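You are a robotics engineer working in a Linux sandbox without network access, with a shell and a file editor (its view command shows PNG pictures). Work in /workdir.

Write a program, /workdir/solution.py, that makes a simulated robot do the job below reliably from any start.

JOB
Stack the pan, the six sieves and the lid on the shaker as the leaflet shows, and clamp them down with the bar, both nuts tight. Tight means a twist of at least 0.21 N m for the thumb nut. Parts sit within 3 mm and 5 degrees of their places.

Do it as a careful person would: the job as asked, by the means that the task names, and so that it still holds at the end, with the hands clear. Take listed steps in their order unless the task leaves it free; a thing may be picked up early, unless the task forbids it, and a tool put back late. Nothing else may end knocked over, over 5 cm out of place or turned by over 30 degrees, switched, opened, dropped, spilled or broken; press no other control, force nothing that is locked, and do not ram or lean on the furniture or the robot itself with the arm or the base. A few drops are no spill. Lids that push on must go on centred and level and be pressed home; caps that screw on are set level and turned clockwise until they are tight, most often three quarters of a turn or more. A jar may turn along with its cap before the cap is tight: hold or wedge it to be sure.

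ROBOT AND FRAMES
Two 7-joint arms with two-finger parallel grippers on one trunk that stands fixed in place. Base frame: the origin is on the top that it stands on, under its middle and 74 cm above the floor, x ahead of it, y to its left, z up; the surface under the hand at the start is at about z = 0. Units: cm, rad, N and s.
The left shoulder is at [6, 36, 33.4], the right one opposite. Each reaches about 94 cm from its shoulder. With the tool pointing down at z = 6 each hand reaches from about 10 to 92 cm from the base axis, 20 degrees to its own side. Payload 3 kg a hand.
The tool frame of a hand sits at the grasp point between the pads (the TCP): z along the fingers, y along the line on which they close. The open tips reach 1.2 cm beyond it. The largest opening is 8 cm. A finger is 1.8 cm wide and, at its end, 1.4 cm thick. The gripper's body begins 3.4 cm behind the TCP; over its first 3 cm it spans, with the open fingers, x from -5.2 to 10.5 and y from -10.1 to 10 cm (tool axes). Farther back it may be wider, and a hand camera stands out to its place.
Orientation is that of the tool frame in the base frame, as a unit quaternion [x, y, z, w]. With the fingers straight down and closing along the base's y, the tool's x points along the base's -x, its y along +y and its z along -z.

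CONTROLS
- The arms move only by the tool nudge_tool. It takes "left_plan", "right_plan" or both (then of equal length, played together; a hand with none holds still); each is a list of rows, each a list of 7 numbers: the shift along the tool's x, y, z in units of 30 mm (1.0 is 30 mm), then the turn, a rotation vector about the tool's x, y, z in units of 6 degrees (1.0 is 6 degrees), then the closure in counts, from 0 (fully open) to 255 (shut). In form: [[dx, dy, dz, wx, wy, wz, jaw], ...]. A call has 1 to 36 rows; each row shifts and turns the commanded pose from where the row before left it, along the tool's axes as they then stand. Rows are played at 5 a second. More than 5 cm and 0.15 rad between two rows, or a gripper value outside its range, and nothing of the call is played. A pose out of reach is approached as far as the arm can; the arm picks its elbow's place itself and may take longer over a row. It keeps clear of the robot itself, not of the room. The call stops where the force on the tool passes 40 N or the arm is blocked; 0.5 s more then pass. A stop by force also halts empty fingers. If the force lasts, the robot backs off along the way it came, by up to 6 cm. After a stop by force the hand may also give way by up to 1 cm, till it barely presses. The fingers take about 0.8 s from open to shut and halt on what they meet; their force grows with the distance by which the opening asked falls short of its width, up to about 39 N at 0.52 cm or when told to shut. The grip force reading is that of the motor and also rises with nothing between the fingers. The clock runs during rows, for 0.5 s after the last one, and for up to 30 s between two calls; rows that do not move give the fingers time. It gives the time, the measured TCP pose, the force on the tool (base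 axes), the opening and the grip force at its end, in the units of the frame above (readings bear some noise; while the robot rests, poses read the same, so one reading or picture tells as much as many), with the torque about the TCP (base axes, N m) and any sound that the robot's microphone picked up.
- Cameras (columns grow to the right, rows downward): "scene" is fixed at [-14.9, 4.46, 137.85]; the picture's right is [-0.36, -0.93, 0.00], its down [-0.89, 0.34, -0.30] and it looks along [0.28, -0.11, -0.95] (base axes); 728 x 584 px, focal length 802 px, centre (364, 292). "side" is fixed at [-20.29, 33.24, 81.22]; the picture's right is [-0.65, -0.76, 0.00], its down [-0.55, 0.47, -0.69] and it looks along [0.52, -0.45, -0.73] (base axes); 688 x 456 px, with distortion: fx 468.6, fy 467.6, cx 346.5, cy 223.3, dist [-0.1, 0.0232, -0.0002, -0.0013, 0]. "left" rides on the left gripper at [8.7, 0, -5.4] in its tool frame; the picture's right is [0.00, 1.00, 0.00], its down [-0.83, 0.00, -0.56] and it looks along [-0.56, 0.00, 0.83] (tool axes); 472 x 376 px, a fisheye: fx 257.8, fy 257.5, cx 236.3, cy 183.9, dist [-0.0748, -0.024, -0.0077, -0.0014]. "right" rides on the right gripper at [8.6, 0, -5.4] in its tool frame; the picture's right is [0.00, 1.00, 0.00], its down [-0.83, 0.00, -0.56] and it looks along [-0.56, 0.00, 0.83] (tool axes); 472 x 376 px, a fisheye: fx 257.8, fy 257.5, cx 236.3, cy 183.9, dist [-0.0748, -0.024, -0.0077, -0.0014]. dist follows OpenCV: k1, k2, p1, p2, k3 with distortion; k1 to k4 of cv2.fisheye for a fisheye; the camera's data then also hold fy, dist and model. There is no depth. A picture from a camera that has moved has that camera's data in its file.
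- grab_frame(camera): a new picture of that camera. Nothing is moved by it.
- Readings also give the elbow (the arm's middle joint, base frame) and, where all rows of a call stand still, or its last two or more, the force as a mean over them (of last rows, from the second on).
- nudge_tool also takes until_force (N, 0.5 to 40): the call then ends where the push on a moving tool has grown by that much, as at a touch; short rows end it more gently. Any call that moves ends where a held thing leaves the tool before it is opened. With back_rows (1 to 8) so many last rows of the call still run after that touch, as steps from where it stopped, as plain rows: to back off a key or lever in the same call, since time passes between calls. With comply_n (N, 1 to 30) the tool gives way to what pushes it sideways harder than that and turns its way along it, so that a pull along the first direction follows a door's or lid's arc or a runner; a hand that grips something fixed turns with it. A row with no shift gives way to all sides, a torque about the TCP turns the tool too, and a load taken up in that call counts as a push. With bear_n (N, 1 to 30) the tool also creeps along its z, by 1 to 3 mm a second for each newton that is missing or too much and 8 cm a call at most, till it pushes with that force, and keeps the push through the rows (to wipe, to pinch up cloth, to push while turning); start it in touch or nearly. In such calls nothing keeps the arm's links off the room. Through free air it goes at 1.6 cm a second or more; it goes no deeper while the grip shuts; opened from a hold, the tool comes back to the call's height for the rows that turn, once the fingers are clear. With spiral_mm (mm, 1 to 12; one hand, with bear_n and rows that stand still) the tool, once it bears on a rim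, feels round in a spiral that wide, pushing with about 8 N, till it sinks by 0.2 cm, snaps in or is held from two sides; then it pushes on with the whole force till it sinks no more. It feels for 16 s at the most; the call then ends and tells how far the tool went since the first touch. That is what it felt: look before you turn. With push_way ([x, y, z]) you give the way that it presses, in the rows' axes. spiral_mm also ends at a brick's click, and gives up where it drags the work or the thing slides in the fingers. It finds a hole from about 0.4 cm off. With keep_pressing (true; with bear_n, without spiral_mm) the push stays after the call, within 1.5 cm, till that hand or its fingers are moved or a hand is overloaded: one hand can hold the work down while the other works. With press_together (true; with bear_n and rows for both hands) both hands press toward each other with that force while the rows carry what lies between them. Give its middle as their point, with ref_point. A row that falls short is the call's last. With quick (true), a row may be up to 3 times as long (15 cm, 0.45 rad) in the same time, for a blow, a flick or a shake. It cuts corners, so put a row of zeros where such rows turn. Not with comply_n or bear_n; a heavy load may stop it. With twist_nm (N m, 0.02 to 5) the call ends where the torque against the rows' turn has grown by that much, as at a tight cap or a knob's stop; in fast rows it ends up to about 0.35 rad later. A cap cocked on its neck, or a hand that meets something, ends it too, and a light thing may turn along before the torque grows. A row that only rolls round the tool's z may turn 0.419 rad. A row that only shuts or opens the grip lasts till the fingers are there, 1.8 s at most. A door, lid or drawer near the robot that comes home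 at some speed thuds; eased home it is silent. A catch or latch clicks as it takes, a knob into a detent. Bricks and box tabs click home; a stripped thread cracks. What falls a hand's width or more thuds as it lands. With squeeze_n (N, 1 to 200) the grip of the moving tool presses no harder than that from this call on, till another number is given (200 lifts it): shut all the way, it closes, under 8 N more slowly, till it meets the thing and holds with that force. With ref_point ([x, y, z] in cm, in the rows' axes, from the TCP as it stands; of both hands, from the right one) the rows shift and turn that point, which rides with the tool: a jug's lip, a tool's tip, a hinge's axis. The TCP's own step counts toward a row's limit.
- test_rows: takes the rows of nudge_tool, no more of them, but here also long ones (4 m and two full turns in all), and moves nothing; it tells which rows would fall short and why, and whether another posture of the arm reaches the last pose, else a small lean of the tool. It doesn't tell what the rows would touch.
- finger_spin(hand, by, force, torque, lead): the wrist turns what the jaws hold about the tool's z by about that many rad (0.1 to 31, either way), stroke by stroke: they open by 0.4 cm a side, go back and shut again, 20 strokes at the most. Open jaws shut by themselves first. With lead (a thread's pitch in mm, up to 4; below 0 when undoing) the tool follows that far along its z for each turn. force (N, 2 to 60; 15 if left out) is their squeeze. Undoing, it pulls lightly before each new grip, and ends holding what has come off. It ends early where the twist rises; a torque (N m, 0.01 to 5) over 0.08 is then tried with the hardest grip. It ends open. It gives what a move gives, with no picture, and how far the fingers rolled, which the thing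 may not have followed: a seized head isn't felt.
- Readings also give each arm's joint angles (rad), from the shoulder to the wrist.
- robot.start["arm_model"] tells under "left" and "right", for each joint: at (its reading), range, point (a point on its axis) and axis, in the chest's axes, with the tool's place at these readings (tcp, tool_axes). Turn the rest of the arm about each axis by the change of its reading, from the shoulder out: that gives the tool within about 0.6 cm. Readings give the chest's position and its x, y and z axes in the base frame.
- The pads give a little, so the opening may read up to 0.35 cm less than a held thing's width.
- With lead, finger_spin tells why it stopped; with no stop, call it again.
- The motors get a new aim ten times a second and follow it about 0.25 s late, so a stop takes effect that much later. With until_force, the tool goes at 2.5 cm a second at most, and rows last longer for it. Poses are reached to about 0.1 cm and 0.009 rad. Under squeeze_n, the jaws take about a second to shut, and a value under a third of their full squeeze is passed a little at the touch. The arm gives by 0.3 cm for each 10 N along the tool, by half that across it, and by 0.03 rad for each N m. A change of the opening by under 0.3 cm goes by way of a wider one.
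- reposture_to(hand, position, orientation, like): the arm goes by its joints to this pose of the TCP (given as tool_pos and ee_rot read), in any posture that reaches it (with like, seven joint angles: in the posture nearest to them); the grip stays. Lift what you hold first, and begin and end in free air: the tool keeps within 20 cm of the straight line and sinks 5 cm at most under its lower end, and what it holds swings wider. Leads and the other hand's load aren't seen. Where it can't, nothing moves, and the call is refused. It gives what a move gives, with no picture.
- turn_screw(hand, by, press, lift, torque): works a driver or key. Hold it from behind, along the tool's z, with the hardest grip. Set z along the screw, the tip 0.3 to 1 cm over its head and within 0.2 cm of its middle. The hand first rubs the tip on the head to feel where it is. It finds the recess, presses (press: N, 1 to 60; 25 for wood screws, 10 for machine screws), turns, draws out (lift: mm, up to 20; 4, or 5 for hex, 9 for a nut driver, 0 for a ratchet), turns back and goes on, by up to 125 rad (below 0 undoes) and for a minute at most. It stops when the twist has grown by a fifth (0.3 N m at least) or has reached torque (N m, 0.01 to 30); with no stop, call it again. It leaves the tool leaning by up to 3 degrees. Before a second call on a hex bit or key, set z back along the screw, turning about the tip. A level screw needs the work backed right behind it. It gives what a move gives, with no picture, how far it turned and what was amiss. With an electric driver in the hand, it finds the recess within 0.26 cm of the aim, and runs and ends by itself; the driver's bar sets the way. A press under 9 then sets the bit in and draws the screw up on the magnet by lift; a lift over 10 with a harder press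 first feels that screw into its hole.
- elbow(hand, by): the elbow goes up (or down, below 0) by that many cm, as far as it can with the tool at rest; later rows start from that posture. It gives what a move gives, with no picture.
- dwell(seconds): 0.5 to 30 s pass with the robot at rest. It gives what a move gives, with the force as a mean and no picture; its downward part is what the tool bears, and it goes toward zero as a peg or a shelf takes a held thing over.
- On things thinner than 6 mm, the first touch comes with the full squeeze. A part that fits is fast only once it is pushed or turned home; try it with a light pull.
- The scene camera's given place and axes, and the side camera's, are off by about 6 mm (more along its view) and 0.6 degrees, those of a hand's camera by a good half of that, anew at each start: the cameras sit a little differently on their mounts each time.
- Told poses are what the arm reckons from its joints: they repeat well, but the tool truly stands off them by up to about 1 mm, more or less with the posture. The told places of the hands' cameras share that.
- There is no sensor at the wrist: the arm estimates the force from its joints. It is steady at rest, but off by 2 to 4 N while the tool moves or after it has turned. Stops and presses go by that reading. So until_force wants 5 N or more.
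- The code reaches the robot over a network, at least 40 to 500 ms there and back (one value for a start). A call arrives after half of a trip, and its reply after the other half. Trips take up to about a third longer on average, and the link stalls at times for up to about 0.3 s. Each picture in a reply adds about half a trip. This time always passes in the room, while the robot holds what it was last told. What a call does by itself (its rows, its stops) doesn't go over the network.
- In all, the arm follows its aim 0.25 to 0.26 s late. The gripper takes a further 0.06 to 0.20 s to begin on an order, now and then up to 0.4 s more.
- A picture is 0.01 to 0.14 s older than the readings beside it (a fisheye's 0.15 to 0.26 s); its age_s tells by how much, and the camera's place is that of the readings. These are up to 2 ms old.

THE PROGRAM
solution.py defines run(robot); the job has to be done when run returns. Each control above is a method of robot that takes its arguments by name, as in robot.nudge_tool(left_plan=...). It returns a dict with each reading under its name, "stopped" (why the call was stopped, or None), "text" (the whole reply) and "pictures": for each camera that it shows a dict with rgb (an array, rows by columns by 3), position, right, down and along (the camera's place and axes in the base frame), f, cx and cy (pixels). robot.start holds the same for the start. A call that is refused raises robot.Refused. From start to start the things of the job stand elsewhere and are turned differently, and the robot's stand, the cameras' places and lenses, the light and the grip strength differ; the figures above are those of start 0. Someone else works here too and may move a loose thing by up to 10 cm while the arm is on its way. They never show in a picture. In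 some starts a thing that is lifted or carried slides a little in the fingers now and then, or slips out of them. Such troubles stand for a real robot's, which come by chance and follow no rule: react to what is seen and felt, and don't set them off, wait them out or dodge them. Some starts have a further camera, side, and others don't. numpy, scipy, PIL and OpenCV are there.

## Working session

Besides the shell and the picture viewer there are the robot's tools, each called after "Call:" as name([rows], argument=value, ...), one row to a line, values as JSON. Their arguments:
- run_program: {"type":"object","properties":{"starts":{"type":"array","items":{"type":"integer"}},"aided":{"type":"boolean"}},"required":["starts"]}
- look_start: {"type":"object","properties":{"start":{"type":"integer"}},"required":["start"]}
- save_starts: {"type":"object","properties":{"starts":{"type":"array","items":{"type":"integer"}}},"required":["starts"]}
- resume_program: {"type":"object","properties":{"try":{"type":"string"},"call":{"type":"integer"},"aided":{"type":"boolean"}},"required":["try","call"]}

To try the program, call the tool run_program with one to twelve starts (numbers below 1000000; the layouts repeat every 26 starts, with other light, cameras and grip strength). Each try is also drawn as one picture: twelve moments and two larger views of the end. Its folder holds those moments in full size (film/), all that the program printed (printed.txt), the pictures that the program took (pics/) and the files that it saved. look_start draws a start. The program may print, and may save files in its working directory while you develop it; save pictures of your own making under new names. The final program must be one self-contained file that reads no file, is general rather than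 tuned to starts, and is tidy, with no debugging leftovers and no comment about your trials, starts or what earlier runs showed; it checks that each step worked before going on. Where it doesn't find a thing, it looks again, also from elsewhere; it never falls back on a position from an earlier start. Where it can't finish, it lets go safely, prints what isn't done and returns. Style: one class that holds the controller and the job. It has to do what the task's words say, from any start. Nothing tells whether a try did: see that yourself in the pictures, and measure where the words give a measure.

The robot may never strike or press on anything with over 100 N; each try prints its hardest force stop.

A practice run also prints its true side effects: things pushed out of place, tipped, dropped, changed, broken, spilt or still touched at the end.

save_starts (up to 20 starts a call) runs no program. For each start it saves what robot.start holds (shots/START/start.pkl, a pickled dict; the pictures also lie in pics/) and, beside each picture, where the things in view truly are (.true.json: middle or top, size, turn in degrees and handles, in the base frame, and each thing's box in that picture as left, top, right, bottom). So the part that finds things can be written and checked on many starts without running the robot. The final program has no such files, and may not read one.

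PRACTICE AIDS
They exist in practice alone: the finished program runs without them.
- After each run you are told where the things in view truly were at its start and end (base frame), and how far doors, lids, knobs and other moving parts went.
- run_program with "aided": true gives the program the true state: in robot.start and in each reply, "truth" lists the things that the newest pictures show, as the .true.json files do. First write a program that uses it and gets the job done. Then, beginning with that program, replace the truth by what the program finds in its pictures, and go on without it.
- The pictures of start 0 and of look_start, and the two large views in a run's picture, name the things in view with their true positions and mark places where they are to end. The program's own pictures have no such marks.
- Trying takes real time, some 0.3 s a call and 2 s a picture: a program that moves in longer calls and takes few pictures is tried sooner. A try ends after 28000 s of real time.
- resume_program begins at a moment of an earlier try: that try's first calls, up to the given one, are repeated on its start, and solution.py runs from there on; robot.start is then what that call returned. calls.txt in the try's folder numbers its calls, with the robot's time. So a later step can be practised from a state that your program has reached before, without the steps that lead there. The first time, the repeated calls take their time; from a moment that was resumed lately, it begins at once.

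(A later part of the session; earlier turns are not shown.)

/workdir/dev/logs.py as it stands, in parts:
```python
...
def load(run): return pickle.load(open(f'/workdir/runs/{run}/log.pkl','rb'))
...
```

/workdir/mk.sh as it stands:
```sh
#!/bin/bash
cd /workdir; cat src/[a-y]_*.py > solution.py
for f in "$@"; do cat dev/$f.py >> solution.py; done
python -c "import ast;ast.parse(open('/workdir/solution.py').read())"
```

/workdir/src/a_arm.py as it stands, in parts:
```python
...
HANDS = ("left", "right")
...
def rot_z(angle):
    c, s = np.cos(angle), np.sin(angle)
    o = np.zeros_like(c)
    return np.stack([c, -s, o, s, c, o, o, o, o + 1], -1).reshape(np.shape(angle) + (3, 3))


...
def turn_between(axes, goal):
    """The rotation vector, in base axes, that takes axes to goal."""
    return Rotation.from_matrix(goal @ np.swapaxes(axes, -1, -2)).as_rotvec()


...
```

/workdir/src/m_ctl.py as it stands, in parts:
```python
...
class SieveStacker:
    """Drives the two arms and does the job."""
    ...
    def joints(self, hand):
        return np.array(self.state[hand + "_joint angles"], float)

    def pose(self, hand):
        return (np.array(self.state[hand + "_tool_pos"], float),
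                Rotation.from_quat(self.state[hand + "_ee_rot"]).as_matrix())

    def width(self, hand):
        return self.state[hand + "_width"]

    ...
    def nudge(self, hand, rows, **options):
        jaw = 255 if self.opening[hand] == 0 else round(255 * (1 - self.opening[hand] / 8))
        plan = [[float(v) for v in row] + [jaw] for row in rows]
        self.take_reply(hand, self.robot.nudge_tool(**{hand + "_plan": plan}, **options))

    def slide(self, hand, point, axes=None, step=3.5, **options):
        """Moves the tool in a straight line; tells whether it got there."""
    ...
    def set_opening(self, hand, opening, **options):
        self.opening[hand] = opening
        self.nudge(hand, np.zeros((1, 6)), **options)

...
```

```bash
cd /workdir; for s in 22 8 15; do echo == $s; grep -n "finge\|WRING\|NUT\|TOUCH\|LOAD\|INSPECT" runs/024_start$s/moves.txt | tail -42 | cut -c1-330; done
```

```text
== 22
284:LOAD match 0.47 slid [0. 0. 0.] [0. 0. 0.] TRUE-fit [-0.2  -0.02 -0.06] tilt 0
289:TOUCH True [ 0.02 -0.03  0.02]
294:INSPECT yellow 0.32 (array([0.08, 0.06, 0.04]), 'tilt', np.float64(1.0), 'match', 0.84) TRUE-fit [-0.06 -0.03  0.05] tilt 0
319:LOAD match 0.69 slid [0. 0. 0.] [0. 0. 0.] TRUE-fit [-0.08 -0.01 -0.09] tilt 0
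346:LOAD match 0.46 slid [0. 0. 0.] [0. 0. 0.] TRUE-fit [ 0.01 -0.05  0.02] tilt 0
351:TOUCH True [ 0.06  0.03 -0.04]
356:INSPECT orange 0.17 (array([-0.04,  0.02, -0.06]), 'tilt', np.float64(0.5), 'match', 0.63) TRUE-fit [ 0.08  0.01 -0.05] tilt 0
377:LOAD match 0.6 slid [0. 0. 0.] [0. 0. 0.] TRUE-fit [ 0.05 -0.01  0.06] tilt 0
391:TOUCH False [ 0.23 -0.05  0.55]
397:INSPECT red 0.47 (array([ 0.16, -0.03, -0.13]), 'tilt', np.float64(0.7), 'match', 0.64) TRUE-fit [ 0.2  -0.08 -0.05] tilt 0
420:LOAD match 0.3 slid [0. 0. 0.] [0. 0. 0.] TRUE-fit [-0.01 -0.03  0.04] tilt 0
425:TOUCH True [ 0.02  0.05 -0.07]
430:INSPECT lid 0.35 (array([-0.05,  0.11, -0.12]), 'tilt', np.float64(0.7), 'match', 0.64) TRUE-fit [-0.04  0.05 -0.  ] tilt 0
455:LOAD match 0.32 slid [0. 0. 0.] [0. 0. 0.] TRUE-fit [ 0.11  0.07 -0.09] tilt 1
482:LOAD match 0.45 slid [-0.02  0.   -0.1 ] [-0.   -0.05 -0.  ] TRUE-fit [-0.03  0.02  0.04] tilt 0
487:TOUCH True [ 0.02  0.07 -0.  ]
492:INSPECT bar 0.39 (array([-0.09,  0.11, -0.16]), 'tilt', np.float64(0.2), 'match', 0.63) TRUE-fit [-0.02  0.03  0.05] tilt 0
516:LOAD match 0.61 slid [0.05 0.   0.33] [0.   1.66 0.  ] TRUE-fit [-0.06  0.06 -0.21] tilt 1
546:LOAD match 0.34 slid [0. 0. 0.] [0. 0. 0.] TRUE-fit [-0.11 -0.02 -0.01] tilt 0
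551:TOUCH True [ 0.05  0.01 -0.01]
552:358 finge r [25.92, 37.74, 24.29] w 4.48 F [-0.3, -0.2, -0.7] t723 dt63.3  ['fingers rolled: 17.104', 'strokes: 6']
553:359 finge r [25.95, 37.85, 24.06] w 4.46 F [-2.9, 0.2, -2.2] t784 dt61.5  ['fingers rolled: 15.708', 'strokes: 6']
554:360 finge r [26.05, 37.66, 24.03] w 4.5 F [-1.2, 3.3, -0.6] t829 dt44.4 the twist at the wrist rose to the torque asked for ['fingers rolled: 5.428', 'strokes: 5', 'stopped: the twist at the wrist rose to the torque asked for']
574:WRING 0.43666666666666665
593:WRING 0.45666666666666667
594:!! NUT True [17, 16, 5] [0.44, 0.46]
599:INSPECT nut 1.28 (array([-0.32, -0.32,  0.02]), 'tilt', np.float64(1.8), 'match', 0.45) TRUE-fit [ 0.01  0.03 -0.8 ] tilt 0
621:LOAD match 0.53 slid [0. 0. 0.] [0. 0. 0.] TRUE-fit [-0.05  0.02 -0.03] tilt 0
626:TOUCH True [ 0.01  0.02 -0.02]
627:419 finge r [26.02, 25.27, 24.18] w 4.54 F [-3.0, -3.0, -2.2] t964 dt63.4  ['fingers rolled: 17.104', 'strokes: 6']
628:420 finge r [26.03, 25.29, 23.77] w 4.61 F [-1.8, -4.3, -1.3] t1027 dt62.7  ['fingers rolled: 15.708', 'strokes: 6']
629:421 finge r [26.06, 25.29, 23.64] w 4.46 F [-0.2, -1.5, -0.9] t1071 dt44.1 the twist at the wrist rose to the torque asked for ['fingers rolled: 4.974', 'strokes: 5', 'stopped: the twist at the wrist rose to the torque asked for']
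649:WRING 0.2533333333333333
668:WRING 0.2
687:WRING 0.24999999999999997
706:WRING 0.21333333333333332
725:WRING 0.2766666666666666
744:WRING 0.18666666666666665
763:WRING 0.35666666666666663
782:WRING 0.22666666666666666
783:!! NUT True [17, 16, 5] [0.25, 0.2, 0.25, 0.21, 0.28, 0.19, 0.36, 0.23]
788:INSPECT nut 1.39 (array([-0.35, -0.33,  0.02]), 'tilt', np.float64(1.5), 'match', 0.46) TRUE-fit [-0.05  0.03 -0.8 ] tilt 0
== 8
270:LOAD match 0.59 slid [0. 0. 0.] [0. 0. 0.] TRUE-fit [-0.06  0.08 -0.  ] tilt 0
295:LOAD match 0.53 slid [0. 0. 0.] [0. 0. 0.] TRUE-fit [-0.16  0.15  0.06] tilt 0
300:TOUCH True [ 0.06 -0.17 -0.01]
305:INSPECT orange 0.32 (array([-0.04, -0.07, -0.06]), 'tilt', np.float64(1.0), 'match', 0.72) TRUE-fit [-0.04 -0.04 -0.05] tilt 0
326:LOAD match 0.53 slid [-0.06 -0.    0.16] [-0.   -1.63  0.  ] TRUE-fit [-0.24  0.23  0.2 ] tilt 0
331:TOUCH True [-0.02 -0.04 -0.  ]
336:INSPECT red 0.75 (array([-0.08,  0.12, -0.07]), 'tilt', np.float64(2.4), 'match', 0.51) TRUE-fit [-0.22  0.24  0.25] tilt 5
359:LOAD match 0.36 slid [0.35 0.   0.08] [-0.    3.35  0.  ] TRUE-fit [-0.01 -0.01  0.13] tilt 0
365:TOUCH True [-0.04 -0.   -0.15]
370:INSPECT lid 0.44 (array([-0.15,  0.03, -0.07]), 'tilt', np.float64(0.3), 'match', 0.71) TRUE-fit [-0.14  0.09 -0.  ] tilt 0
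391:LOAD match 0.57 slid [0. 0. 0.] [0. 0. 0.] TRUE-fit [0.02 0.2  0.22] tilt 1
408:TOUCH False [ 0.04 -0.05 -0.2 ]
414:INSPECT bar 0.24 (array([-0.04,  0.07, -0.08]), 'tilt', np.float64(0.5), 'match', 0.7) TRUE-fit [-0.    0.12  0.05] tilt 0
436:LOAD match 0.64 slid [0.02 0.   0.09] [ 0.  -0.2  0. ] TRUE-fit [ 0.11 -0.08  0.1 ] tilt 0
441:TOUCH True [-0.02  0.07 -0.11]
442:289 finge r [31.0, 12.69, 24.08] w 4.55 F [0.1, 3.1, 3.1] t522 dt64.3  ['fingers rolled: 18.5', 'strokes: 7']
443:290 finge r [31.01, 12.69, 23.62] w 4.51 F [0.2, 4.3, 2.4] t584 dt62.0  ['fingers rolled: 15.708', 'strokes: 6']
444:291 finge r [30.96, 12.66, 23.64] w 4.58 F [0.2, 0.6, 2.1] t635 dt50.4 the twist at the wrist rose to the torque asked for ['fingers rolled: 7.819', 'strokes: 5', 'stopped: the twist at the wrist rose to the torque asked for']
464:WRING 0.24666666666666665
483:WRING 0.22
502:WRING 0.2533333333333333
521:WRING 0.21999999999999997
540:WRING 0.2633333333333333
559:WRING 0.29
560:!! NUT True [18, 16, 8] [0.25, 0.22, 0.25, 0.22, 0.26, 0.29]
565:INSPECT nut 1.32 (array([ 0.25, -0.39, -0.25]), 'tilt', np.float64(3.5), 'match', 0.63) TRUE-fit [ 0.02  0.04 -0.8 ] tilt 0
587:LOAD match 0.74 slid [0. 0. 0.] [0. 0. 0.] TRUE-fit [-0.04  0.04  0.  ] tilt 0
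592:TOUCH True [ 0.04  0.01 -0.02]
593:422 finge r [31.0, 0.3, 23.99] w 4.48 F [-0.9, 5.0, 4.4] t828 dt64.3  ['fingers rolled: 19.373', 'strokes: 7']
594:423 finge r [30.99, 0.31, 23.51] w 4.48 F [-0.3, 3.6, 2.2] t890 dt62.1  ['fingers rolled: 15.708', 'strokes: 6']
595:424 finge r [30.95, 0.32, 23.56] w 4.48 F [0.2, 3.1, 0.8] t954 dt63.1  ['fingers rolled: 11.362', 'strokes: 6']
596:425 finge r [30.99, 0.32, 23.56] w 4.48 F [-0.5, 0.4, 0.5] t978 dt24.7 the twist at the wrist rose to the torque asked for ['fingers rolled: 1.239', 'strokes: 3', 'stopped: the twist at the wrist rose to the torque asked for']
616:WRING 0.23333333333333334
635:WRING 0.24
654:WRING 0.31666666666666665
673:WRING 0.23333333333333334
692:WRING 0.18333333333333332
711:WRING 0.18666666666666668
730:WRING 0.2899999999999999
749:WRING 0.3
750:!! NUT True [19, 16, 11, 1] [0.23, 0.24, 0.32, 0.23, 0.18, 0.19, 0.29, 0.3]
755:INSPECT nut 1.3 (array([ 0.28, -0.36,  0.  ]), 'tilt', np.float64(1.0), 'match', 0.55) TRUE-fit [ 0.03  0.04 -0.8 ] tilt 0
== 15
171:INSPECT blue 0.12 (array([ 0.02,  0.  , -0.04]), 'tilt', np.float64(0.4), 'match', 0.69) TRUE-fit [-0.02  0.03  0.05] tilt 0
197:LOAD match 0.51 slid [0. 0. 0.] [0. 0. 0.] TRUE-fit [-0.11  0.01  0.  ] tilt 0
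202:TOUCH True [0.03 0.03 0.01]
207:INSPECT green 0.67 (array([-0.05,  0.02,  0.01]), 'tilt', np.float64(2.1), 'match', 0.75) TRUE-fit [-0.02  0.03  0.05] tilt 0
230:LOAD match 0.62 slid [0. 0. 0.] [0. 0. 0.] TRUE-fit [-0.02  0.13 -0.04] tilt 0
256:LOAD match 0.6 slid [0. 0. 0.] [0. 0. 0.] TRUE-fit [ 0.03  0.04 -0.07] tilt 1
261:TOUCH True [ 0.01 -0.04  0.04]
266:INSPECT yellow 0.26 (array([ 0.07, -0.06, -0.  ]), 'tilt', np.float64(0.6), 'match', 0.69) TRUE-fit [ 0.08 -0.07  0.05] tilt 0
390:LOAD match 0.57 slid [0. 0. 0.] [0. 0. 0.] TRUE-fit [-0.05  0.04  0.09] tilt 0
395:TOUCH True [ 0.04  0.01 -0.03]
400:INSPECT orange 0.47 (array([0.05, 0.01, 0.01]), 'tilt', np.float64(1.5), 'match', 0.72) TRUE-fit [ 0.08  0.03 -0.05] tilt 0
424:LOAD match 0.71 slid [0. 0. 0.] [0. 0. 0.] TRUE-fit [-0.19 -0.15 -0.01] tilt 0
479:LOAD match 0.53 slid [0. 0. 0.] [0. 0. 0.] TRUE-fit [-0.08  0.11  0.03] tilt 0
484:TOUCH True [ 0.02  0.   -0.03]
489:INSPECT red 0.16 (array([-0.03,  0.03, -0.07]), 'tilt', np.float64(0.5), 'match', 0.66) TRUE-fit [-0.11  0.09 -0.05] tilt 0
510:LOAD match 0.35 slid [0. 0. 0.] [0. 0. 0.] TRUE-fit [-0.04  0.   -0.14] tilt 0
515:TOUCH True [0.02 0.   0.08]
520:INSPECT lid 0.34 (array([-0.01, -0.03, -0.07]), 'tilt', np.float64(1.1), 'match', 0.61) TRUE-fit [-0.02  0.03 -0.  ] tilt 0
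541:LOAD match 0.58 slid [0. 0. 0.] [0. 0. 0.] TRUE-fit [0.04 0.05 0.06] tilt 1
546:TOUCH True [ 0.02  0.08 -0.13]
551:INSPECT bar 0.49 (array([ 0.05,  0.16, -0.04]), 'tilt', np.float64(0.7), 'match', 0.59) TRUE-fit [-0.02  0.13  0.05] tilt 0
572:LOAD match 0.54 slid [ 0.03 -0.    0.21] [ 0.    0.05 -0.  ] TRUE-fit [-0.13 -0.18  0.19] tilt 0
586:TOUCH True [ 0.08  0.18 -0.19]
588:366 finge l [31.01, 52.7, 24.12] w 4.48 F [-4.0, -2.6, 2.6] t681 dt66.7  ['fingers rolled: 20.001', 'strokes: 7']
589:367 finge l [31.0, 52.69, 23.76] w 4.48 F [-1.8, -2.7, 1.6] t745 dt64.0  ['fingers rolled: 15.882', 'strokes: 6']
590:368 finge l [30.96, 52.66, 23.81] w 4.44 F [-3.2, -2.0, 0.3] t773 dt28.2 the twist at the wrist rose to the torque asked for ['fingers rolled: 2.269', 'strokes: 3', 'stopped: the twist at the wrist rose to the torque asked for']
610:WRING 0.0066666666666666645
630:WRING 0.26
651:WRING 0.35333333333333333
671:WRING 0.30666666666666664
672:!! NUT True [20, 16, 2] [0.01, 0.26, 0.35, 0.31]
677:INSPECT nut 1.49 (array([ 0.36, -0.38,  0.05]), 'tilt', np.float64(0.5), 'match', 0.42) TRUE-fit [-0.    0.03 -0.8 ] tilt 0
700:LOAD match 0.74 slid [-0.08  0.    0.2 ] [ 0.   -0.14 -0.  ] TRUE-fit [-0.    0.13  0.24] tilt 0
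725:LOAD match 0.65 slid [ 0.03 -0.    0.69] [0.   1.69 0.  ] TRUE-fit [-0.1  -0.05  0.16] tilt 2
731:TOUCH True [ 0.11  0.04 -0.09]
732:479 finge l [31.03, 40.28, 24.77] w 4.58 F [-2.0, -2.9, 4.0] t963 dt68.8  ['fingers rolled: 19.722', 'strokes: 7']
733:480 finge l [30.98, 40.37, 24.54] w 4.48 F [-1.9, -1.8, 0.4] t1028 dt64.9  ['fingers rolled: 15.708', 'strokes: 6']
734:481 finge l [30.97, 40.28, 24.56] w 4.44 F [0.0, -2.6, 1.5] t1090 dt62.2 the twist at the wrist rose to the torque asked for ['fingers rolled: 7.627', 'strokes: 6', 'stopped: the twist at the wrist rose to the torque asked for']
754:WRING 0.55
773:WRING 0.5766666666666667
774:!! NUT True [20, 16, 8] [0.55, 0.58]
779:INSPECT nut 1.21 (array([-0.42,  0.05, -0.01]), 'tilt', np.float64(0.9), 'match', 0.43) TRUE-fit [-0.04  0.03 -0.8 ] tilt 0
```

```bash
cd /workdir; cat dev/p1.py; cat runs/024_start8/printed.txt; ls runs/024_start8; tail -30 runs/024_start8/calls.txt | cut -c1-250
```

```text
def run(robot):
    J=SieveStacker(robot); h='left'; np.set_printoptions(precision=3,suppress=True)
    def nuts():
        T=robot.grab_frame(camera='scene')['truth']+robot.grab_frame(camera='left')['truth']
        return sorted({(t['centre'][1],t['centre'][2],t['yaw']) for t in T if t['name']=='thumb nut'})
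    for y in (7.78,-4.62,7.78):
        J.opening[h]=4.8
        J.slide(h,np.array([30.98,y,31.])); J.slide(h,np.array([30.98,y,23.7]),step=1.5); print('open',J.state['left_moment'],nuts())
        J.set_opening(h,0,squeeze_n=200); a0=J.pose(h)[1]; print('shut',J.state['left_moment'],J.width(h),J.state['left_grip_force'])
        for k in range(12):
            J.nudge(h,[[0,0,0,0,0,.25]]*2+[[0]*6]*2); m=J.state['left_moment']
            print(k,round(np.degrees(turn_between(a0,J.pose(h)[1])[2]),1),m,J.state['stopped'],nuts() if k%2 else '')
            if abs(m[2])>.42: break
        J.set_opening(h,4.8); print('opened',J.state['left_moment'],nuts()); J.aim[h]=J.pose(h)
        J.slide(h,np.array([30.98,y,31.])); J.slide(h,np.array([30.98,y,31.]),a0)
UNSEATED pan 55 (array([-0.23,  0.3 ,  0.43]), 'tilt', np.float64(0.7), 'match', 0.58)
SLID pan 61 [0.01 0.   0.33] [-0.  0.  0.]
FELT 73 4 True [-0.08  0.19  0.11]
ASIDE orange 171
SLID lid 232 [0.35 0.   0.08] [-0.  3.  0.]
FELT 267 5 False [ 0.04 -0.05 -0.2 ]
NUT True [18, 16, 8] [0.25, 0.22, 0.25, 0.22, 0.26, 0.29]
NUT True [19, 16, 11, 1] [0.23, 0.24, 0.32, 0.23, 0.18, 0.19, 0.29, 0.3]
The stack is built and clamped.
clock 1116 calls 576 pics 62 cpu 78
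calls.txt
film
film.png
log.pkl
moves.txt
pics
printed.txt
solution.py
547 1087.5 s nudge_tool
548 1088.3 s nudge_tool
549 1089.1 s nudge_tool
550 1089.8 s nudge_tool
551 1090.8 s nudge_tool
552 1092.8 s nudge_tool
553 1093.9 s nudge_tool
554 1094.7 s nudge_tool
555 1095.4 s nudge_tool
556 1096.2 s nudge_tool
557 1097.0 s nudge_tool
558 1097.7 s nudge_tool
559 1098.5 s nudge_tool
560 1099.2 s nudge_tool
561 1100.0 s nudge_tool
562 1100.8 s nudge_tool
563 1101.6 s nudge_tool
564 1102.4 s nudge_tool
565 1103.2 s nudge_tool
566 1103.9 s nudge_tool
567 1104.7 s nudge_tool
568 1105.5 s nudge_tool
569 1106.9 s nudge_tool
570 1108.9 s nudge_tool
571 1109.6 s nudge_tool
572 1111.2 s nudge_tool
573 1112.0 s nudge_tool
574 1112.0 s grab_frame
575 1112.9 s nudge_tool
576 1115.6 s reposture_to
```

```bash
cd /workdir; cat > dev/p2.py <<'EOF'

def run(robot):
    J=SieveStacker(robot); np.set_printoptions(precision=3,suppress=True)
    h=min(HANDS,key=lambda h:J.pose(h)[0][2]); p0,a0=J.pose(h)
    def nut():
        T=robot.grab_frame(camera=h)['truth']+robot.grab_frame(camera='scene')['truth']
        T=[t for t in T if t['name']=='thumb nut']
        t=min(T,key=lambda t:np.linalg.norm(t['centre']-p0)); return t['centre'],t['yaw']
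    def m(n=1):
        o=[]
        for _ in range(n):
            J.state=robot.dwell(seconds=1.0); o.append(J.state[h+'_moment'])
        return np.array(o)
    print(h,p0,J.joints(h),nut()); J.opening[h]=4.5
    print('open',m(5)[:,2])
    p=np.r_[p0[:2],23.7]; J.slide(h,p,a0)
    J.set_opening(h,0,squeeze_n=200); print('shut',m(3)[:,2],J.width(h),J.state[h+'_grip_force'],J.state[h+'_force'])
    def go(angles):
        for a in angles:
            J.slide(h,p,a0@rot_z(np.radians(a))); mm=J.state[h+'_moment'][2]
            print(a,round(np.degrees(turn_between(a0,J.pose(h)[1])[2]),1),mm,m(2)[:,2],'w',J.width(h),J.state[h+'_force'],nut()[1])
    go(range(3,40,3))
    J.set_opening(h,4.5); print('opened',m(3)[:,2],nut())
    J.set_opening(h,0,squeeze_n=200); print('shut',m(3)[:,2])
    go(range(33,-16,-6))
    go(range(-9,55,3))
    J.set_opening(h,4.5); print('opened',m(3)[:,2],nut())
EOF
./mk.sh p2; grep -n "finger_spin" runs/024_start22/calls.txt runs/024_start8/calls.txt
```

```text
runs/024_start22/calls.txt:358:358 722.9 s finger_spin
runs/024_start22/calls.txt:359:359 784.4 s finger_spin
runs/024_start22/calls.txt:360:360 828.8 s finger_spin
runs/024_start22/calls.txt:419:419 964.5 s finger_spin
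runs/024_start22/calls.txt:420:420 1027.2 s finger_spin
runs/024_start22/calls.txt:421:421 1071.3 s finger_spin
runs/024_start8/calls.txt:289:289 522.2 s finger_spin
runs/024_start8/calls.txt:290:290 584.2 s finger_spin
runs/024_start8/calls.txt:291:291 634.6 s finger_spin
runs/024_start8/calls.txt:422:422 828.4 s finger_spin
runs/024_start8/calls.txt:423:423 890.5 s finger_spin
runs/024_start8/calls.txt:424:424 953.6 s finger_spin
runs/024_start8/calls.txt:425:425 978.3 s finger_spin
```

Call:
resume_program(try="024_start22", call=421, aided=true)

```text
start 22: the program ran to its end; ended at 1327 s after 248 calls; force stops 0; side effects: none; picture: runs/025_start22/film.png
truly, at the start (base frame, cm): catch pan middle [31.0, 13.0, 1.4], turned -7.0 degrees; purple sieve middle [34.8, 46.4, 1.3], turned -31.0 degrees; blue sieve middle [10.4, 62.3, 1.3], turned 179.0 degrees; green sieve middle [15.6, 21.7, 1.3], turned 66.0 degrees; yellow sieve middle [18.7, 61.7, 1.3], turned -81.0 degrees; orange sieve middle [11.4, 48.6, 1.3], turned -134.0 degrees; red sieve middle [46.0, 4.3, 1.3], turned 17.0 degrees; sieve lid middle [25.9, 1.1, 1.6], turned 144.0 degrees; clamp bar middle [44.7, 66.6, 1.5], turned 46.0 degrees; thumb nut middle [39.1, 33.2, 0.9], turned -77.0 degrees; thumb nut middle [36.8, 26.2, 0.9], turned -52.0 degrees; leaflet middle [56.9, 31.5, 13.3], turned -90.0 degrees
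truly, at the end (base frame, cm): catch pan middle [26.0, 31.6, 6.8], turned -101.0 degrees; purple sieve middle [26.0, 31.6, 8.9], turned -60.0 degrees; blue sieve middle [26.0, 31.6, 10.9], turned -72.0 degrees; green sieve middle [26.0, 31.5, 12.9], turned 4.0 degrees; yellow sieve middle [26.1, 31.5, 14.9], turned -126.0 degrees; orange sieve middle [26.1, 31.4, 16.9], turned -96.0 degrees; red sieve middle [26.1, 31.4, 18.9], turned 70.0 degrees; sieve lid middle [26.1, 31.5, 21.2], turned 153.0 degrees; clamp bar middle [25.9, 31.5, 21.5], turned -90.0 degrees; thumb nut middle [26.0, 25.3, 23.0], turned -176.0 degrees; thumb nut middle [26.0, 37.7, 23.0], turned -173.0 degrees; leaflet middle [56.9, 31.5, 13.3], turned -90.0 degrees; bar rest middle [38.8, 58.6, 0.7], turned -91.0 degrees
75.0
15 -14.4 0.15 [-0.01 -0.04] w 2.94 [0.3, -0.2, -0.3] -175.0
18 -17.6 0.14 [0.05 0.  ] w 2.94 [-0.1, -1.2, -0.9] -175.0
21 -20.6 0.13 [-0.01 -0.18] w 2.94 [0.6, -2.2, -2.2] -175.0
24 -23.4 -0.03 [-0.23 -0.3 ] w 2.91 [-0.5, -1.9, -2.7] -175.0
27 -26.8 -0.04 [-0.08 -0.21] w 2.9 [1.4, 0.8, 0.1] -175.0
30 -29.8 0.02 [-0.06 -0.34] w 2.86 [-0.5, -0.4, -1.5] -175.0
33 -32.2 0.21 [0.04 0.03] w 2.86 [1.7, 0.4, -1.6] -175.0
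36 -35.3 0.16 [ 0.01 -0.06] w 2.9 [1.2, -2.9, -0.2] -175.0
39 -38.1 0.17 [0.09 0.03] w 2.91 [-0.2, -1.1, -1.8] -176.0
opened [ 0.   -0.01 -0.01] ([26.0, 25.3, 23.0], -176.0)
shut [ 0.   -0.02  0.09]
33 -32.9 -0.2 [-0.01  0.  ] w 2.86 [-0.8, -3.4, 0.4] -175.0
27 -27.5 -0.39 [-0.05 -0.03] w 2.9 [0.4, 0.1, -1.5] -175.0
21 -21.3 -0.15 [ 0.04 -0.08] w 2.93 [0.1, -1.6, -0.3] -174.0
15 -15.0 -0.19 [-0.04 -0.08] w 2.94 [2.3, -0.2, -1.1] -174.0
9 -9.1 -0.12 [0.1  0.15] w 2.93 [-0.2, -2.4, -1.0] -174.0
3 -3.2 -0.17 [-0.02  0.08] w 2.88 [1.4, -0.4, -0.7] -174.0
-3 2.6 -0.19 [-0.01 -0.01] w 2.86 [-0.5, -4.4, 1.3] -171.0
-9 8.5 -0.05 [0.05 0.04] w 2.86 [1.3, -1.9, 0.4] -165.0
-15 14.8 -0.11 [ 0.04 -0.07] w 2.86 [0.2, 1.5, -2.0] -159.0
-9 9.4 0.13 [ 0.08 -0.09] w 2.86 [0.5, -3.9, -0.1] -165.0
-6 6.8 0.26 [0.1  0.08] w 2.86 [-0.4, -0.3, -1.3] -167.0
-3 4.0 0.44 [0.15 0.19] w 2.86 [0.7, -2.3, -1.1] -170.0
0 0.9 0.46 [0.35 0.21] w 2.86 [0.7, -1.4, -0.8] -172.0
3 -1.9 0.49 [0.29 0.18] w 2.86 [-1.4, -1.0, -0.7] -174.0
6 -5.2 0.34 [0.17 0.32] w 2.9 [2.0, -1.7, -0.1] -175.0
9 -8.4 0.33 [0.17 0.07] w 2.91 [-0.4, -1.0, -1.8] -175.0
12 -11.3 0.28 [0.03 0.11] w 2.93 [-1.2, -2.0, -0.3] -175.0
15 -14.6 0.1 [-0.1  -0.22] w 2.94 [2.8, -1.9, -1.4] -175.0
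18 -17.5 0.05 [ 0.01 -0.01] w 2.94 [0.5, -2.6, -1.0] -175.0
21 -20.4 0.06 [-0.08 -0.11] w 2.94 [1.4, -0.9, -1.0] -175.0
24 -23.4 -0.07 [-0.18 -0.17] w 2.93 [-1.0, -1.3, -0.8] -175.0
27 -26.6 -0.11 [-0.12 -0.24] w 2.91 [1.5, -1.6, 0.7] -175.0
30 -29.6 -0.09 [-0.09 -0.09] w 2.88 [0.1, -0.6, 0.0] -175.0
33 -32.1 0.25 [ 0.02 -0.11] w 2.86 [-1.2, -4.7, -1.8] -175.0
36 -35.4 0.16 [-0.03 -0.02] w 2.9 [-0.3, 0.2, -0.1] -176.0
39 -38.4 0.05 [-0.09 -0.1 ] w 2.91 [-0.6, -1.1, -0.6] -176.0
42 -41.2 0.07 [-0.12  0.03] w 2.93 [-0.2, 2.1, 0.4] -176.0
45 -44.5 0.1 [0.15 0.03] w 2.94 [-1.8, -3.2, 0.2] -176.0
48 -47.6 0.15 [0.04 0.06] w 2.94 [1.2, 0.7, -1.5] -176.0
51 -50.2 0.18 [-0.07 -0.11] w 2.94 [-0.8, -2.3, -1.0] -176.0
54 -53.5 0.01 [-0.15 -0.01] w 2.94 [-0.6, -0.4, 0.2] -176.0
opened [-0.11 -0.1  -0.07] ([26.0, 25.3, 23.0], -176.0)
```

```bash
cd /workdir; cat runs/025_start22/printed.txt | head -40
```

```text
right [26.04 25.29 23.62] [ 0.806  0.442  0.508  1.777 -0.251  1.004 -0.012] ([26.0, 25.3, 23.0], -173.0)
open [-0.1  -0.09 -0.08 -0.06 -0.05]
shut [-0.13 -0.21 -0.09] 2.86 19.7 [-0.8, -0.2, -2.4]
3 -2.3 0.26 [0.14 0.11] w 2.88 [0.4, 1.2, -0.9] -174.0
6 -5.2 0.25 [0.04 0.  ] w 2.9 [1.8, -0.1, -1.5] -174.0
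9 -8.4 0.15 [ 0.09 -0.03] w 2.91 [0.7, -2.1, -1.1] -174.0
12 -11.3 0.2 [0.01 0.17] w 2.94 [-2.3, -1.4, -0.8] -175.0
15 -14.4 0.15 [-0.01 -0.04] w 2.94 [0.3, -0.2, -0.3] -175.0
18 -17.6 0.14 [0.05 0.  ] w 2.94 [-0.1, -1.2, -0.9] -175.0
21 -20.6 0.13 [-0.01 -0.18] w 2.94 [0.6, -2.2, -2.2] -175.0
24 -23.4 -0.03 [-0.23 -0.3 ] w 2.91 [-0.5, -1.9, -2.7] -175.0
27 -26.8 -0.04 [-0.08 -0.21] w 2.9 [1.4, 0.8, 0.1] -175.0
30 -29.8 0.02 [-0.06 -0.34] w 2.86 [-0.5, -0.4, -1.5] -175.0
33 -32.2 0.21 [0.04 0.03] w 2.86 [1.7, 0.4, -1.6] -175.0
36 -35.3 0.16 [ 0.01 -0.06] w 2.9 [1.2, -2.9, -0.2] -175.0
39 -38.1 0.17 [0.09 0.03] w 2.91 [-0.2, -1.1, -1.8] -176.0
opened [ 0.   -0.01 -0.01] ([26.0, 25.3, 23.0], -176.0)
shut [ 0.   -0.02  0.09]
33 -32.9 -0.2 [-0.01  0.  ] w 2.86 [-0.8, -3.4, 0.4] -175.0
27 -27.5 -0.39 [-0.05 -0.03] w 2.9 [0.4, 0.1, -1.5] -175.0
21 -21.3 -0.15 [ 0.04 -0.08] w 2.93 [0.1, -1.6, -0.3] -174.0
15 -15.0 -0.19 [-0.04 -0.08] w 2.94 [2.3, -0.2, -1.1] -174.0
9 -9.1 -0.12 [0.1  0.15] w 2.93 [-0.2, -2.4, -1.0] -174.0
3 -3.2 -0.17 [-0.02  0.08] w 2.88 [1.4, -0.4, -0.7] -174.0
-3 2.6 -0.19 [-0.01 -0.01] w 2.86 [-0.5, -4.4, 1.3] -171.0
-9 8.5 -0.05 [0.05 0.04] w 2.86 [1.3, -1.9, 0.4] -165.0
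-15 14.8 -0.11 [ 0.04 -0.07] w 2.86 [0.2, 1.5, -2.0] -159.0
-9 9.4 0.13 [ 0.08 -0.09] w 2.86 [0.5, -3.9, -0.1] -165.0
-6 6.8 0.26 [0.1  0.08] w 2.86 [-0.4, -0.3, -1.3] -167.0
-3 4.0 0.44 [0.15 0.19] w 2.86 [0.7, -2.3, -1.1] -170.0
0 0.9 0.46 [0.35 0.21] w 2.86 [0.7, -1.4, -0.8] -172.0
3 -1.9 0.49 [0.29 0.18] w 2.86 [-1.4, -1.0, -0.7] -174.0
6 -5.2 0.34 [0.17 0.32] w 2.9 [2.0, -1.7, -0.1] -175.0
9 -8.4 0.33 [0.17 0.07] w 2.91 [-0.4, -1.0, -1.8] -175.0
12 -11.3 0.28 [0.03 0.11] w 2.93 [-1.2, -2.0, -0.3] -175.0
15 -14.6 0.1 [-0.1  -0.22] w 2.94 [2.8, -1.9, -1.4] -175.0
18 -17.5 0.05 [ 0.01 -0.01] w 2.94 [0.5, -2.6, -1.0] -175.0
21 -20.4 0.06 [-0.08 -0.11] w 2.94 [1.4, -0.9, -1.0] -175.0
24 -23.4 -0.07 [-0.18 -0.17] w 2.93 [-1.0, -1.3, -0.8] -175.0
27 -26.6 -0.11 [-0.12 -0.24] w 2.91 [1.5, -1.6, 0.7] -175.0
```

```bash
cd /workdir; python - <<'EOF'
import pickle,glob,numpy as np
for r in sorted(glob.glob('runs/02[24]_start*')):
    L=pickle.load(open(r+'/log.pkl','rb'))
    print(r,[(l['cam'][0],l['state'][l['cam']+'_grip_force']) for l in L if l['cam']!='scene' and l['held'][l['cam']]][:14])
EOF
cat > dev/p2.py <<'EOF'

def run(robot):
    J=SieveStacker(robot); np.set_printoptions(precision=3,suppress=True)
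    h=min(HANDS,key=lambda h:J.pose(h)[0][2]); p0,a0=J.pose(h)
    def nut():
        T=robot.grab_frame(camera=h)['truth']
        T=[t for t in T if t['name']=='thumb nut']
        t=min(T,key=lambda t:np.linalg.norm(t['centre']-p0)); return t['yaw']
    def m(n=1):
        o=[]
        for _ in range(n):
            J.state=robot.dwell(seconds=1.0); o.append(J.state[h+'_moment'])
        return np.array(o)
    print(h,p0,J.joints(h),nut()); J.opening[h]=4.5
    p=np.r_[p0[:2],23.7]; J.slide(h,p,a0)
    for rate,n in ((1,8),(1,8),(2,4),(2,4),(3.9,2),(3.9,2),(3.9,3)):
        J.set_opening(h,0,squeeze_n=200); g=J.state[h+'_grip_force']; w=J.width(h); m0=J.state[h+'_moment'][2]
        J.nudge(h,[[0,0,0,0,0,rate]]*n); print(rate,n,'grip',g,J.state[h+'_grip_force'],w,J.width(h),'m',m0,J.state[h+'_moment'][2],J.state['stopped'],nut())
        J.set_opening(h,4.5); J.aim[h]=J.pose(h); J.slide(h,p,a0)
    for tq in (0.4,0.6,1.0):
        J.state=robot.finger_spin(hand=h,by=4,force=60,torque=tq); print(tq,J.state['stopped'],[l for l in J.state['text'].split('\n') if not l.startswith(('left','right','chest'))],nut())
EOF
./mk.sh p2
```

```text
runs/022_start1 [('r', 25.6), ('l', 28.4), ('r', 28.0), ('l', 28.4), ('r', 28.3), ('l', 28.3), ('r', 27.8), ('r', 24.7), ('r', 29.3), ('r', 26.1), ('l', 28.7), ('l', 28.7), ('l', 28.2)]
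runs/022_start4 [('r', 28.4), ('r', 27.7), ('l', 28.0), ('l', 28.5), ('r', 28.3), ('r', 28.5), ('r', 28.5), ('l', 28.3), ('r', 29.7), ('l', 29.0), ('r', 28.1), ('l', 28.4), ('l', 27.6)]
runs/022_start5 [('l', 30.5), ('l', 30.9), ('r', 30.8), ('r', 31.3), ('r', 30.9), ('r', 31.5), ('r', 31.6), ('r', 30.7), ('r', 31.0), ('l', 30.9), ('l', 31.2), ('l', 30.8), ('l', 30.6), ('l', 31.5)]
runs/024_start0 [('r', 26.7), ('l', 26.7), ('r', 26.9), ('r', 27.0), ('r', 26.5), ('r', 26.5), ('l', 26.3), ('l', 26.7), ('l', 27.5), ('r', 26.8), ('r', 26.4), ('l', 27.2), ('l', 26.8), ('l', 26.2)]
runs/024_start14 [('l', 28.7), ('l', 29.4), ('r', 28.7), ('r', 29.3), ('r', 28.7), ('r', 29.0), ('r', 29.4), ('r', 29.6), ('l', 28.8), ('r', 28.8), ('r', 29.9), ('l', 30.3), ('l', 28.5), ('r', 29.7)]
runs/024_start15 [('l', 28.1), ('l', 25.2), ('l', 26.5), ('l', 25.3), ('l', 28.0), ('l', 25.2), ('l', 26.9), ('l', 28.2), ('r', 24.9), ('l', 28.4), ('l', 27.3), ('l', 25.2), ('l', 28.3), ('l', 24.8)]
runs/024_start21 [('r', 22.1), ('l', 22.0), ('r', 21.7), ('l', 21.8), ('r', 21.8), ('l', 22.5), ('r', 20.9), ('l', 21.2), ('r', 22.0), ('r', 21.7), ('r', 21.6), ('l', 22.2), ('r', 22.4), ('r', 21.8)]
runs/024_start22 [('r', 20.5), ('l', 19.4), ('l', 20.2), ('l', 20.4), ('r', 20.1), ('r', 19.6), ('r', 19.7), ('l', 20.2), ('l', 19.5), ('r', 19.7), ('r', 20.0), ('r', 20.5), ('l', 20.2), ('r', 20.0)]
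runs/024_start25 [('l', 26.2), ('r', 28.0), ('r', 27.3), ('l', 28.4), ('l', 28.5), ('r', 28.5), ('l', 26.8), ('l', 27.9), ('r', 26.2), ('r', 29.1), ('r', 28.9), ('l', 27.8), ('l', 28.3), ('l', 28.6)]
runs/024_start7 [('l', 26.8), ('l', 25.9), ('r', 26.1), ('r', 26.4), ('r', 25.9), ('r', 25.8), ('r', 26.7), ('r', 26.2), ('r', 26.6), ('l', 26.4), ('r', 26.3), ('r', 25.6)]
runs/024_start8 [('l', 21.7), ('l', 22.0), ('l', 22.1), ('r', 22.1), ('l', 21.6), ('l', 22.1), ('l', 22.0), ('l', 22.4), ('l', 22.1), ('l', 22.0), ('l', 22.3), ('r', 21.8), ('r', 22.2)]
```

Call:
resume_program(try="024_start22", call=421, aided=true)

```text
start 22: the program ran to its end; ended at 1173 s after 43 calls; force stops 0; side effects: none; picture: runs/026_start22/film.png
truly, at the start (base frame, cm): catch pan middle [31.0, 13.0, 1.4], turned -7.0 degrees; purple sieve middle [34.8, 46.4, 1.3], turned -31.0 degrees; blue sieve middle [10.4, 62.3, 1.3], turned 179.0 degrees; green sieve middle [15.6, 21.7, 1.3], turned 66.0 degrees; yellow sieve middle [18.7, 61.7, 1.3], turned -81.0 degrees; orange sieve middle [11.4, 48.6, 1.3], turned -134.0 degrees; red sieve middle [46.0, 4.3, 1.3], turned 17.0 degrees; sieve lid middle [25.9, 1.1, 1.6], turned 144.0 degrees; clamp bar middle [44.7, 66.6, 1.5], turned 46.0 degrees; thumb nut middle [39.1, 33.2, 0.9], turned -77.0 degrees; thumb nut middle [36.8, 26.2, 0.9], turned -52.0 degrees; leaflet middle [56.9, 31.5, 13.3], turned -90.0 degrees
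truly, at the end (base frame, cm): catch pan middle [26.0, 31.6, 6.8], turned -101.0 degrees; purple sieve middle [26.0, 31.6, 8.9], turned -60.0 degrees; blue sieve middle [26.0, 31.6, 10.9], turned -72.0 degrees; green sieve middle [26.0, 31.5, 12.9], turned 4.0 degrees; yellow sieve middle [26.1, 31.5, 14.9], turned -126.0 degrees; orange sieve middle [26.1, 31.4, 16.9], turned -96.0 degrees; red sieve middle [26.1, 31.4, 18.9], turned 70.0 degrees; sieve lid middle [26.1, 31.5, 21.2], turned 153.0 degrees; clamp bar middle [25.9, 31.5, 21.5], turned -90.0 degrees; thumb nut middle [26.0, 25.3, 23.0], turned 176.0 degrees; thumb nut middle [26.0, 37.7, 23.0], turned -173.0 degrees; leaflet middle [56.9, 31.5, 13.3], turned -90.0 degrees; bar rest middle [38.8, 58.6, 0.7], turned -91.0 degrees
right [26.04 25.29 23.62] [ 0.806  0.442  0.508  1.777 -0.251  1.004 -0.012] -173.0
1 8 grip 20.3 20.2 2.86 2.96 m -0.03 0.04 None -174.0
1 8 grip 19.3 20.1 2.86 2.96 m 0.02 -0.03 None -175.0
2 4 grip 19.8 20.0 2.86 2.96 m 0.03 -0.13 None -176.0
2 4 grip 20.4 20.3 2.88 2.96 m -0.16 0.08 None -177.0
3.9 2 grip 20.3 19.9 2.9 2.96 m -0.12 0.04 None -178.0
3.9 2 grip 20.2 19.6 2.9 2.94 m 0.05 0.12 None 180.0
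3.9 3 grip 19.7 19.8 2.91 2.88 m 0.06 -0.12 None 178.0
0.4 the twist at the wrist rose to the torque asked for ['clock: 1132.3', 'fingers rolled: 0.192', 'strokes: 2', 'stopped: the twist at the wrist rose to the torque asked for'] 178.0
0.6 None ['clock: 1153.3', 'fingers rolled: 3.997', 'strokes: 3'] 177.0
1.0 None ['clock: 1172.6', 'fingers rolled: 3.997', 'strokes: 2'] 176.0
```

```bash
cd /workdir; cat > dev/p2.py <<'EOF'

def run(robot):
    J=SieveStacker(robot); np.set_printoptions(precision=2,suppress=True,linewidth=200)
    h=min(HANDS,key=lambda h:J.pose(h)[0][2]); p0,a0=J.pose(h)
    def nut():
        T=robot.grab_frame(camera=h)['truth']
        T=[t for t in T if t['name']=='thumb nut']
        t=min(T,key=lambda t:np.linalg.norm(t['centre']-p0)); return t['yaw']
    J.opening[h]=4.5
    p=np.r_[p0[:2],23.7]; J.slide(h,p,a0)
    def ang(): return round(np.degrees(turn_between(a0,J.pose(h)[1])[2]),1)
    for rep in range(2):
        o=[]
        for a in range(3,46,3):
            J.slide(h,p,a0@rot_z(np.radians(a))); o.append(J.state[h+'_moment'][2])
        print('free cw',np.array(o),np.mean(o).round(2)); o=[]
        for a in range(42,-1,-3):
            J.slide(h,p,a0@rot_z(np.radians(a))); o.append(J.state[h+'_moment'][2])
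        print('free ccw',np.array(o),np.mean(o).round(2))
    for grip in (4.5,0):
      for tq in ((.05,.1,.15,.2,.25) if grip else (.2,.25,.3,.35,.4,.5)):
        o=[]
        for rep in range(2):
            J.set_opening(h,grip,squeeze_n=200)
            J.nudge(h,[[0,0,0,0,0,.4]]*20,twist_nm=tq); o.append((bool(J.state['stopped']),ang(),J.state[h+'_moment'][2]))
            J.set_opening(h,4.5); J.aim[h]=J.pose(h); J.slide(h,p,a0)
        print(grip,tq,o,nut())
EOF
./mk.sh p2
```

```text
(no output)
```

Call:
resume_program(try="024_start22", call=421, aided=true)

```text
start 22: the program ran to its end; ended at 1291 s after 160 calls; force stops 0; side effects: none; picture: runs/027_start22/film.png
truly, at the start (base frame, cm): catch pan middle [31.0, 13.0, 1.4], turned -7.0 degrees; purple sieve middle [34.8, 46.4, 1.3], turned -31.0 degrees; blue sieve middle [10.4, 62.3, 1.3], turned 179.0 degrees; green sieve middle [15.6, 21.7, 1.3], turned 66.0 degrees; yellow sieve middle [18.7, 61.7, 1.3], turned -81.0 degrees; orange sieve middle [11.4, 48.6, 1.3], turned -134.0 degrees; red sieve middle [46.0, 4.3, 1.3], turned 17.0 degrees; sieve lid middle [25.9, 1.1, 1.6], turned 144.0 degrees; clamp bar middle [44.7, 66.6, 1.5], turned 46.0 degrees; thumb nut middle [39.1, 33.2, 0.9], turned -77.0 degrees; thumb nut middle [36.8, 26.2, 0.9], turned -52.0 degrees; leaflet middle [56.9, 31.5, 13.3], turned -90.0 degrees
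truly, at the end (base frame, cm): catch pan middle [26.0, 31.6, 6.8], turned -101.0 degrees; purple sieve middle [26.0, 31.6, 8.9], turned -60.0 degrees; blue sieve middle [26.0, 31.6, 10.9], turned -72.0 degrees; green sieve middle [26.0, 31.5, 12.9], turned 4.0 degrees; yellow sieve middle [26.1, 31.5, 14.9], turned -126.0 degrees; orange sieve middle [26.1, 31.4, 16.9], turned -96.0 degrees; red sieve middle [26.1, 31.4, 18.9], turned 70.0 degrees; sieve lid middle [26.1, 31.5, 21.2], turned 153.0 degrees; clamp bar middle [25.9, 31.5, 21.5], turned -90.0 degrees; thumb nut middle [26.0, 25.3, 23.0], turned -177.0 degrees; thumb nut middle [26.0, 37.7, 23.0], turned -173.0 degrees; leaflet middle [56.9, 31.5, 13.3], turned -90.0 degrees; bar rest middle [38.8, 58.6, 0.7], turned -91.0 degrees
free cw [-0.11 -0.03 -0.03 -0.06  0.    0.01  0.05  0.    0.09  0.08  0.11 -0.04 -0.05  0.03 -0.06] -0.0
free ccw [-0.01 -0.04 -0.1  -0.05 -0.1  -0.04 -0.08 -0.05 -0.03 -0.12 -0.11 -0.08 -0.03 -0.13 -0.03] -0.07
free cw [-0.05  0.03 -0.06  0.02 -0.1  -0.05 -0.01 -0.05  0.1   0.02 -0.06 -0.13 -0.06 -0.15 -0.04] -0.04
free ccw [-0.12 -0.08 -0.15 -0.14 -0.16 -0.1  -0.07 -0.15 -0.08 -0.05 -0.01  0.02 -0.03  0.01  0.04] -0.07
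4.5 0.05 [(True, np.float64(-4.9), 0.14), (False, np.float64(-48.2), -0.36)] -173.0
4.5 0.1 [(False, np.float64(-47.9), -0.22), (False, np.float64(-48.0), -0.24)] -173.0
4.5 0.15 [(False, np.float64(-48.2), -0.09), (False, np.float64(-47.6), -0.09)] -173.0
4.5 0.2 [(False, np.float64(-48.2), -0.13), (False, np.float64(-48.1), -0.24)] -173.0
4.5 0.25 [(False, np.float64(-47.8), 0.12), (False, np.float64(-48.2), -0.18)] -173.0
0 0.2 [(True, np.float64(-0.3), -0.01), (True, np.float64(-0.3), -0.1)] -174.0
0 0.25 [(True, np.float64(-0.3), -0.13), (True, np.float64(-0.6), -0.34)] -174.0
0 0.3 [(True, np.float64(-1.1), -0.04), (True, np.float64(-0.9), -0.29)] -174.0
0 0.35 [(True, np.float64(-1.2), -0.11), (True, np.float64(-1.0), -0.03)] -174.0
0 0.4 [(False, np.float64(-47.6), -0.05), (True, np.float64(-3.3), -0.06)] -175.0
0 0.5 [(False, np.float64(-48.1), -0.02), (False, np.float64(-47.6), 0.19)] -177.0
```

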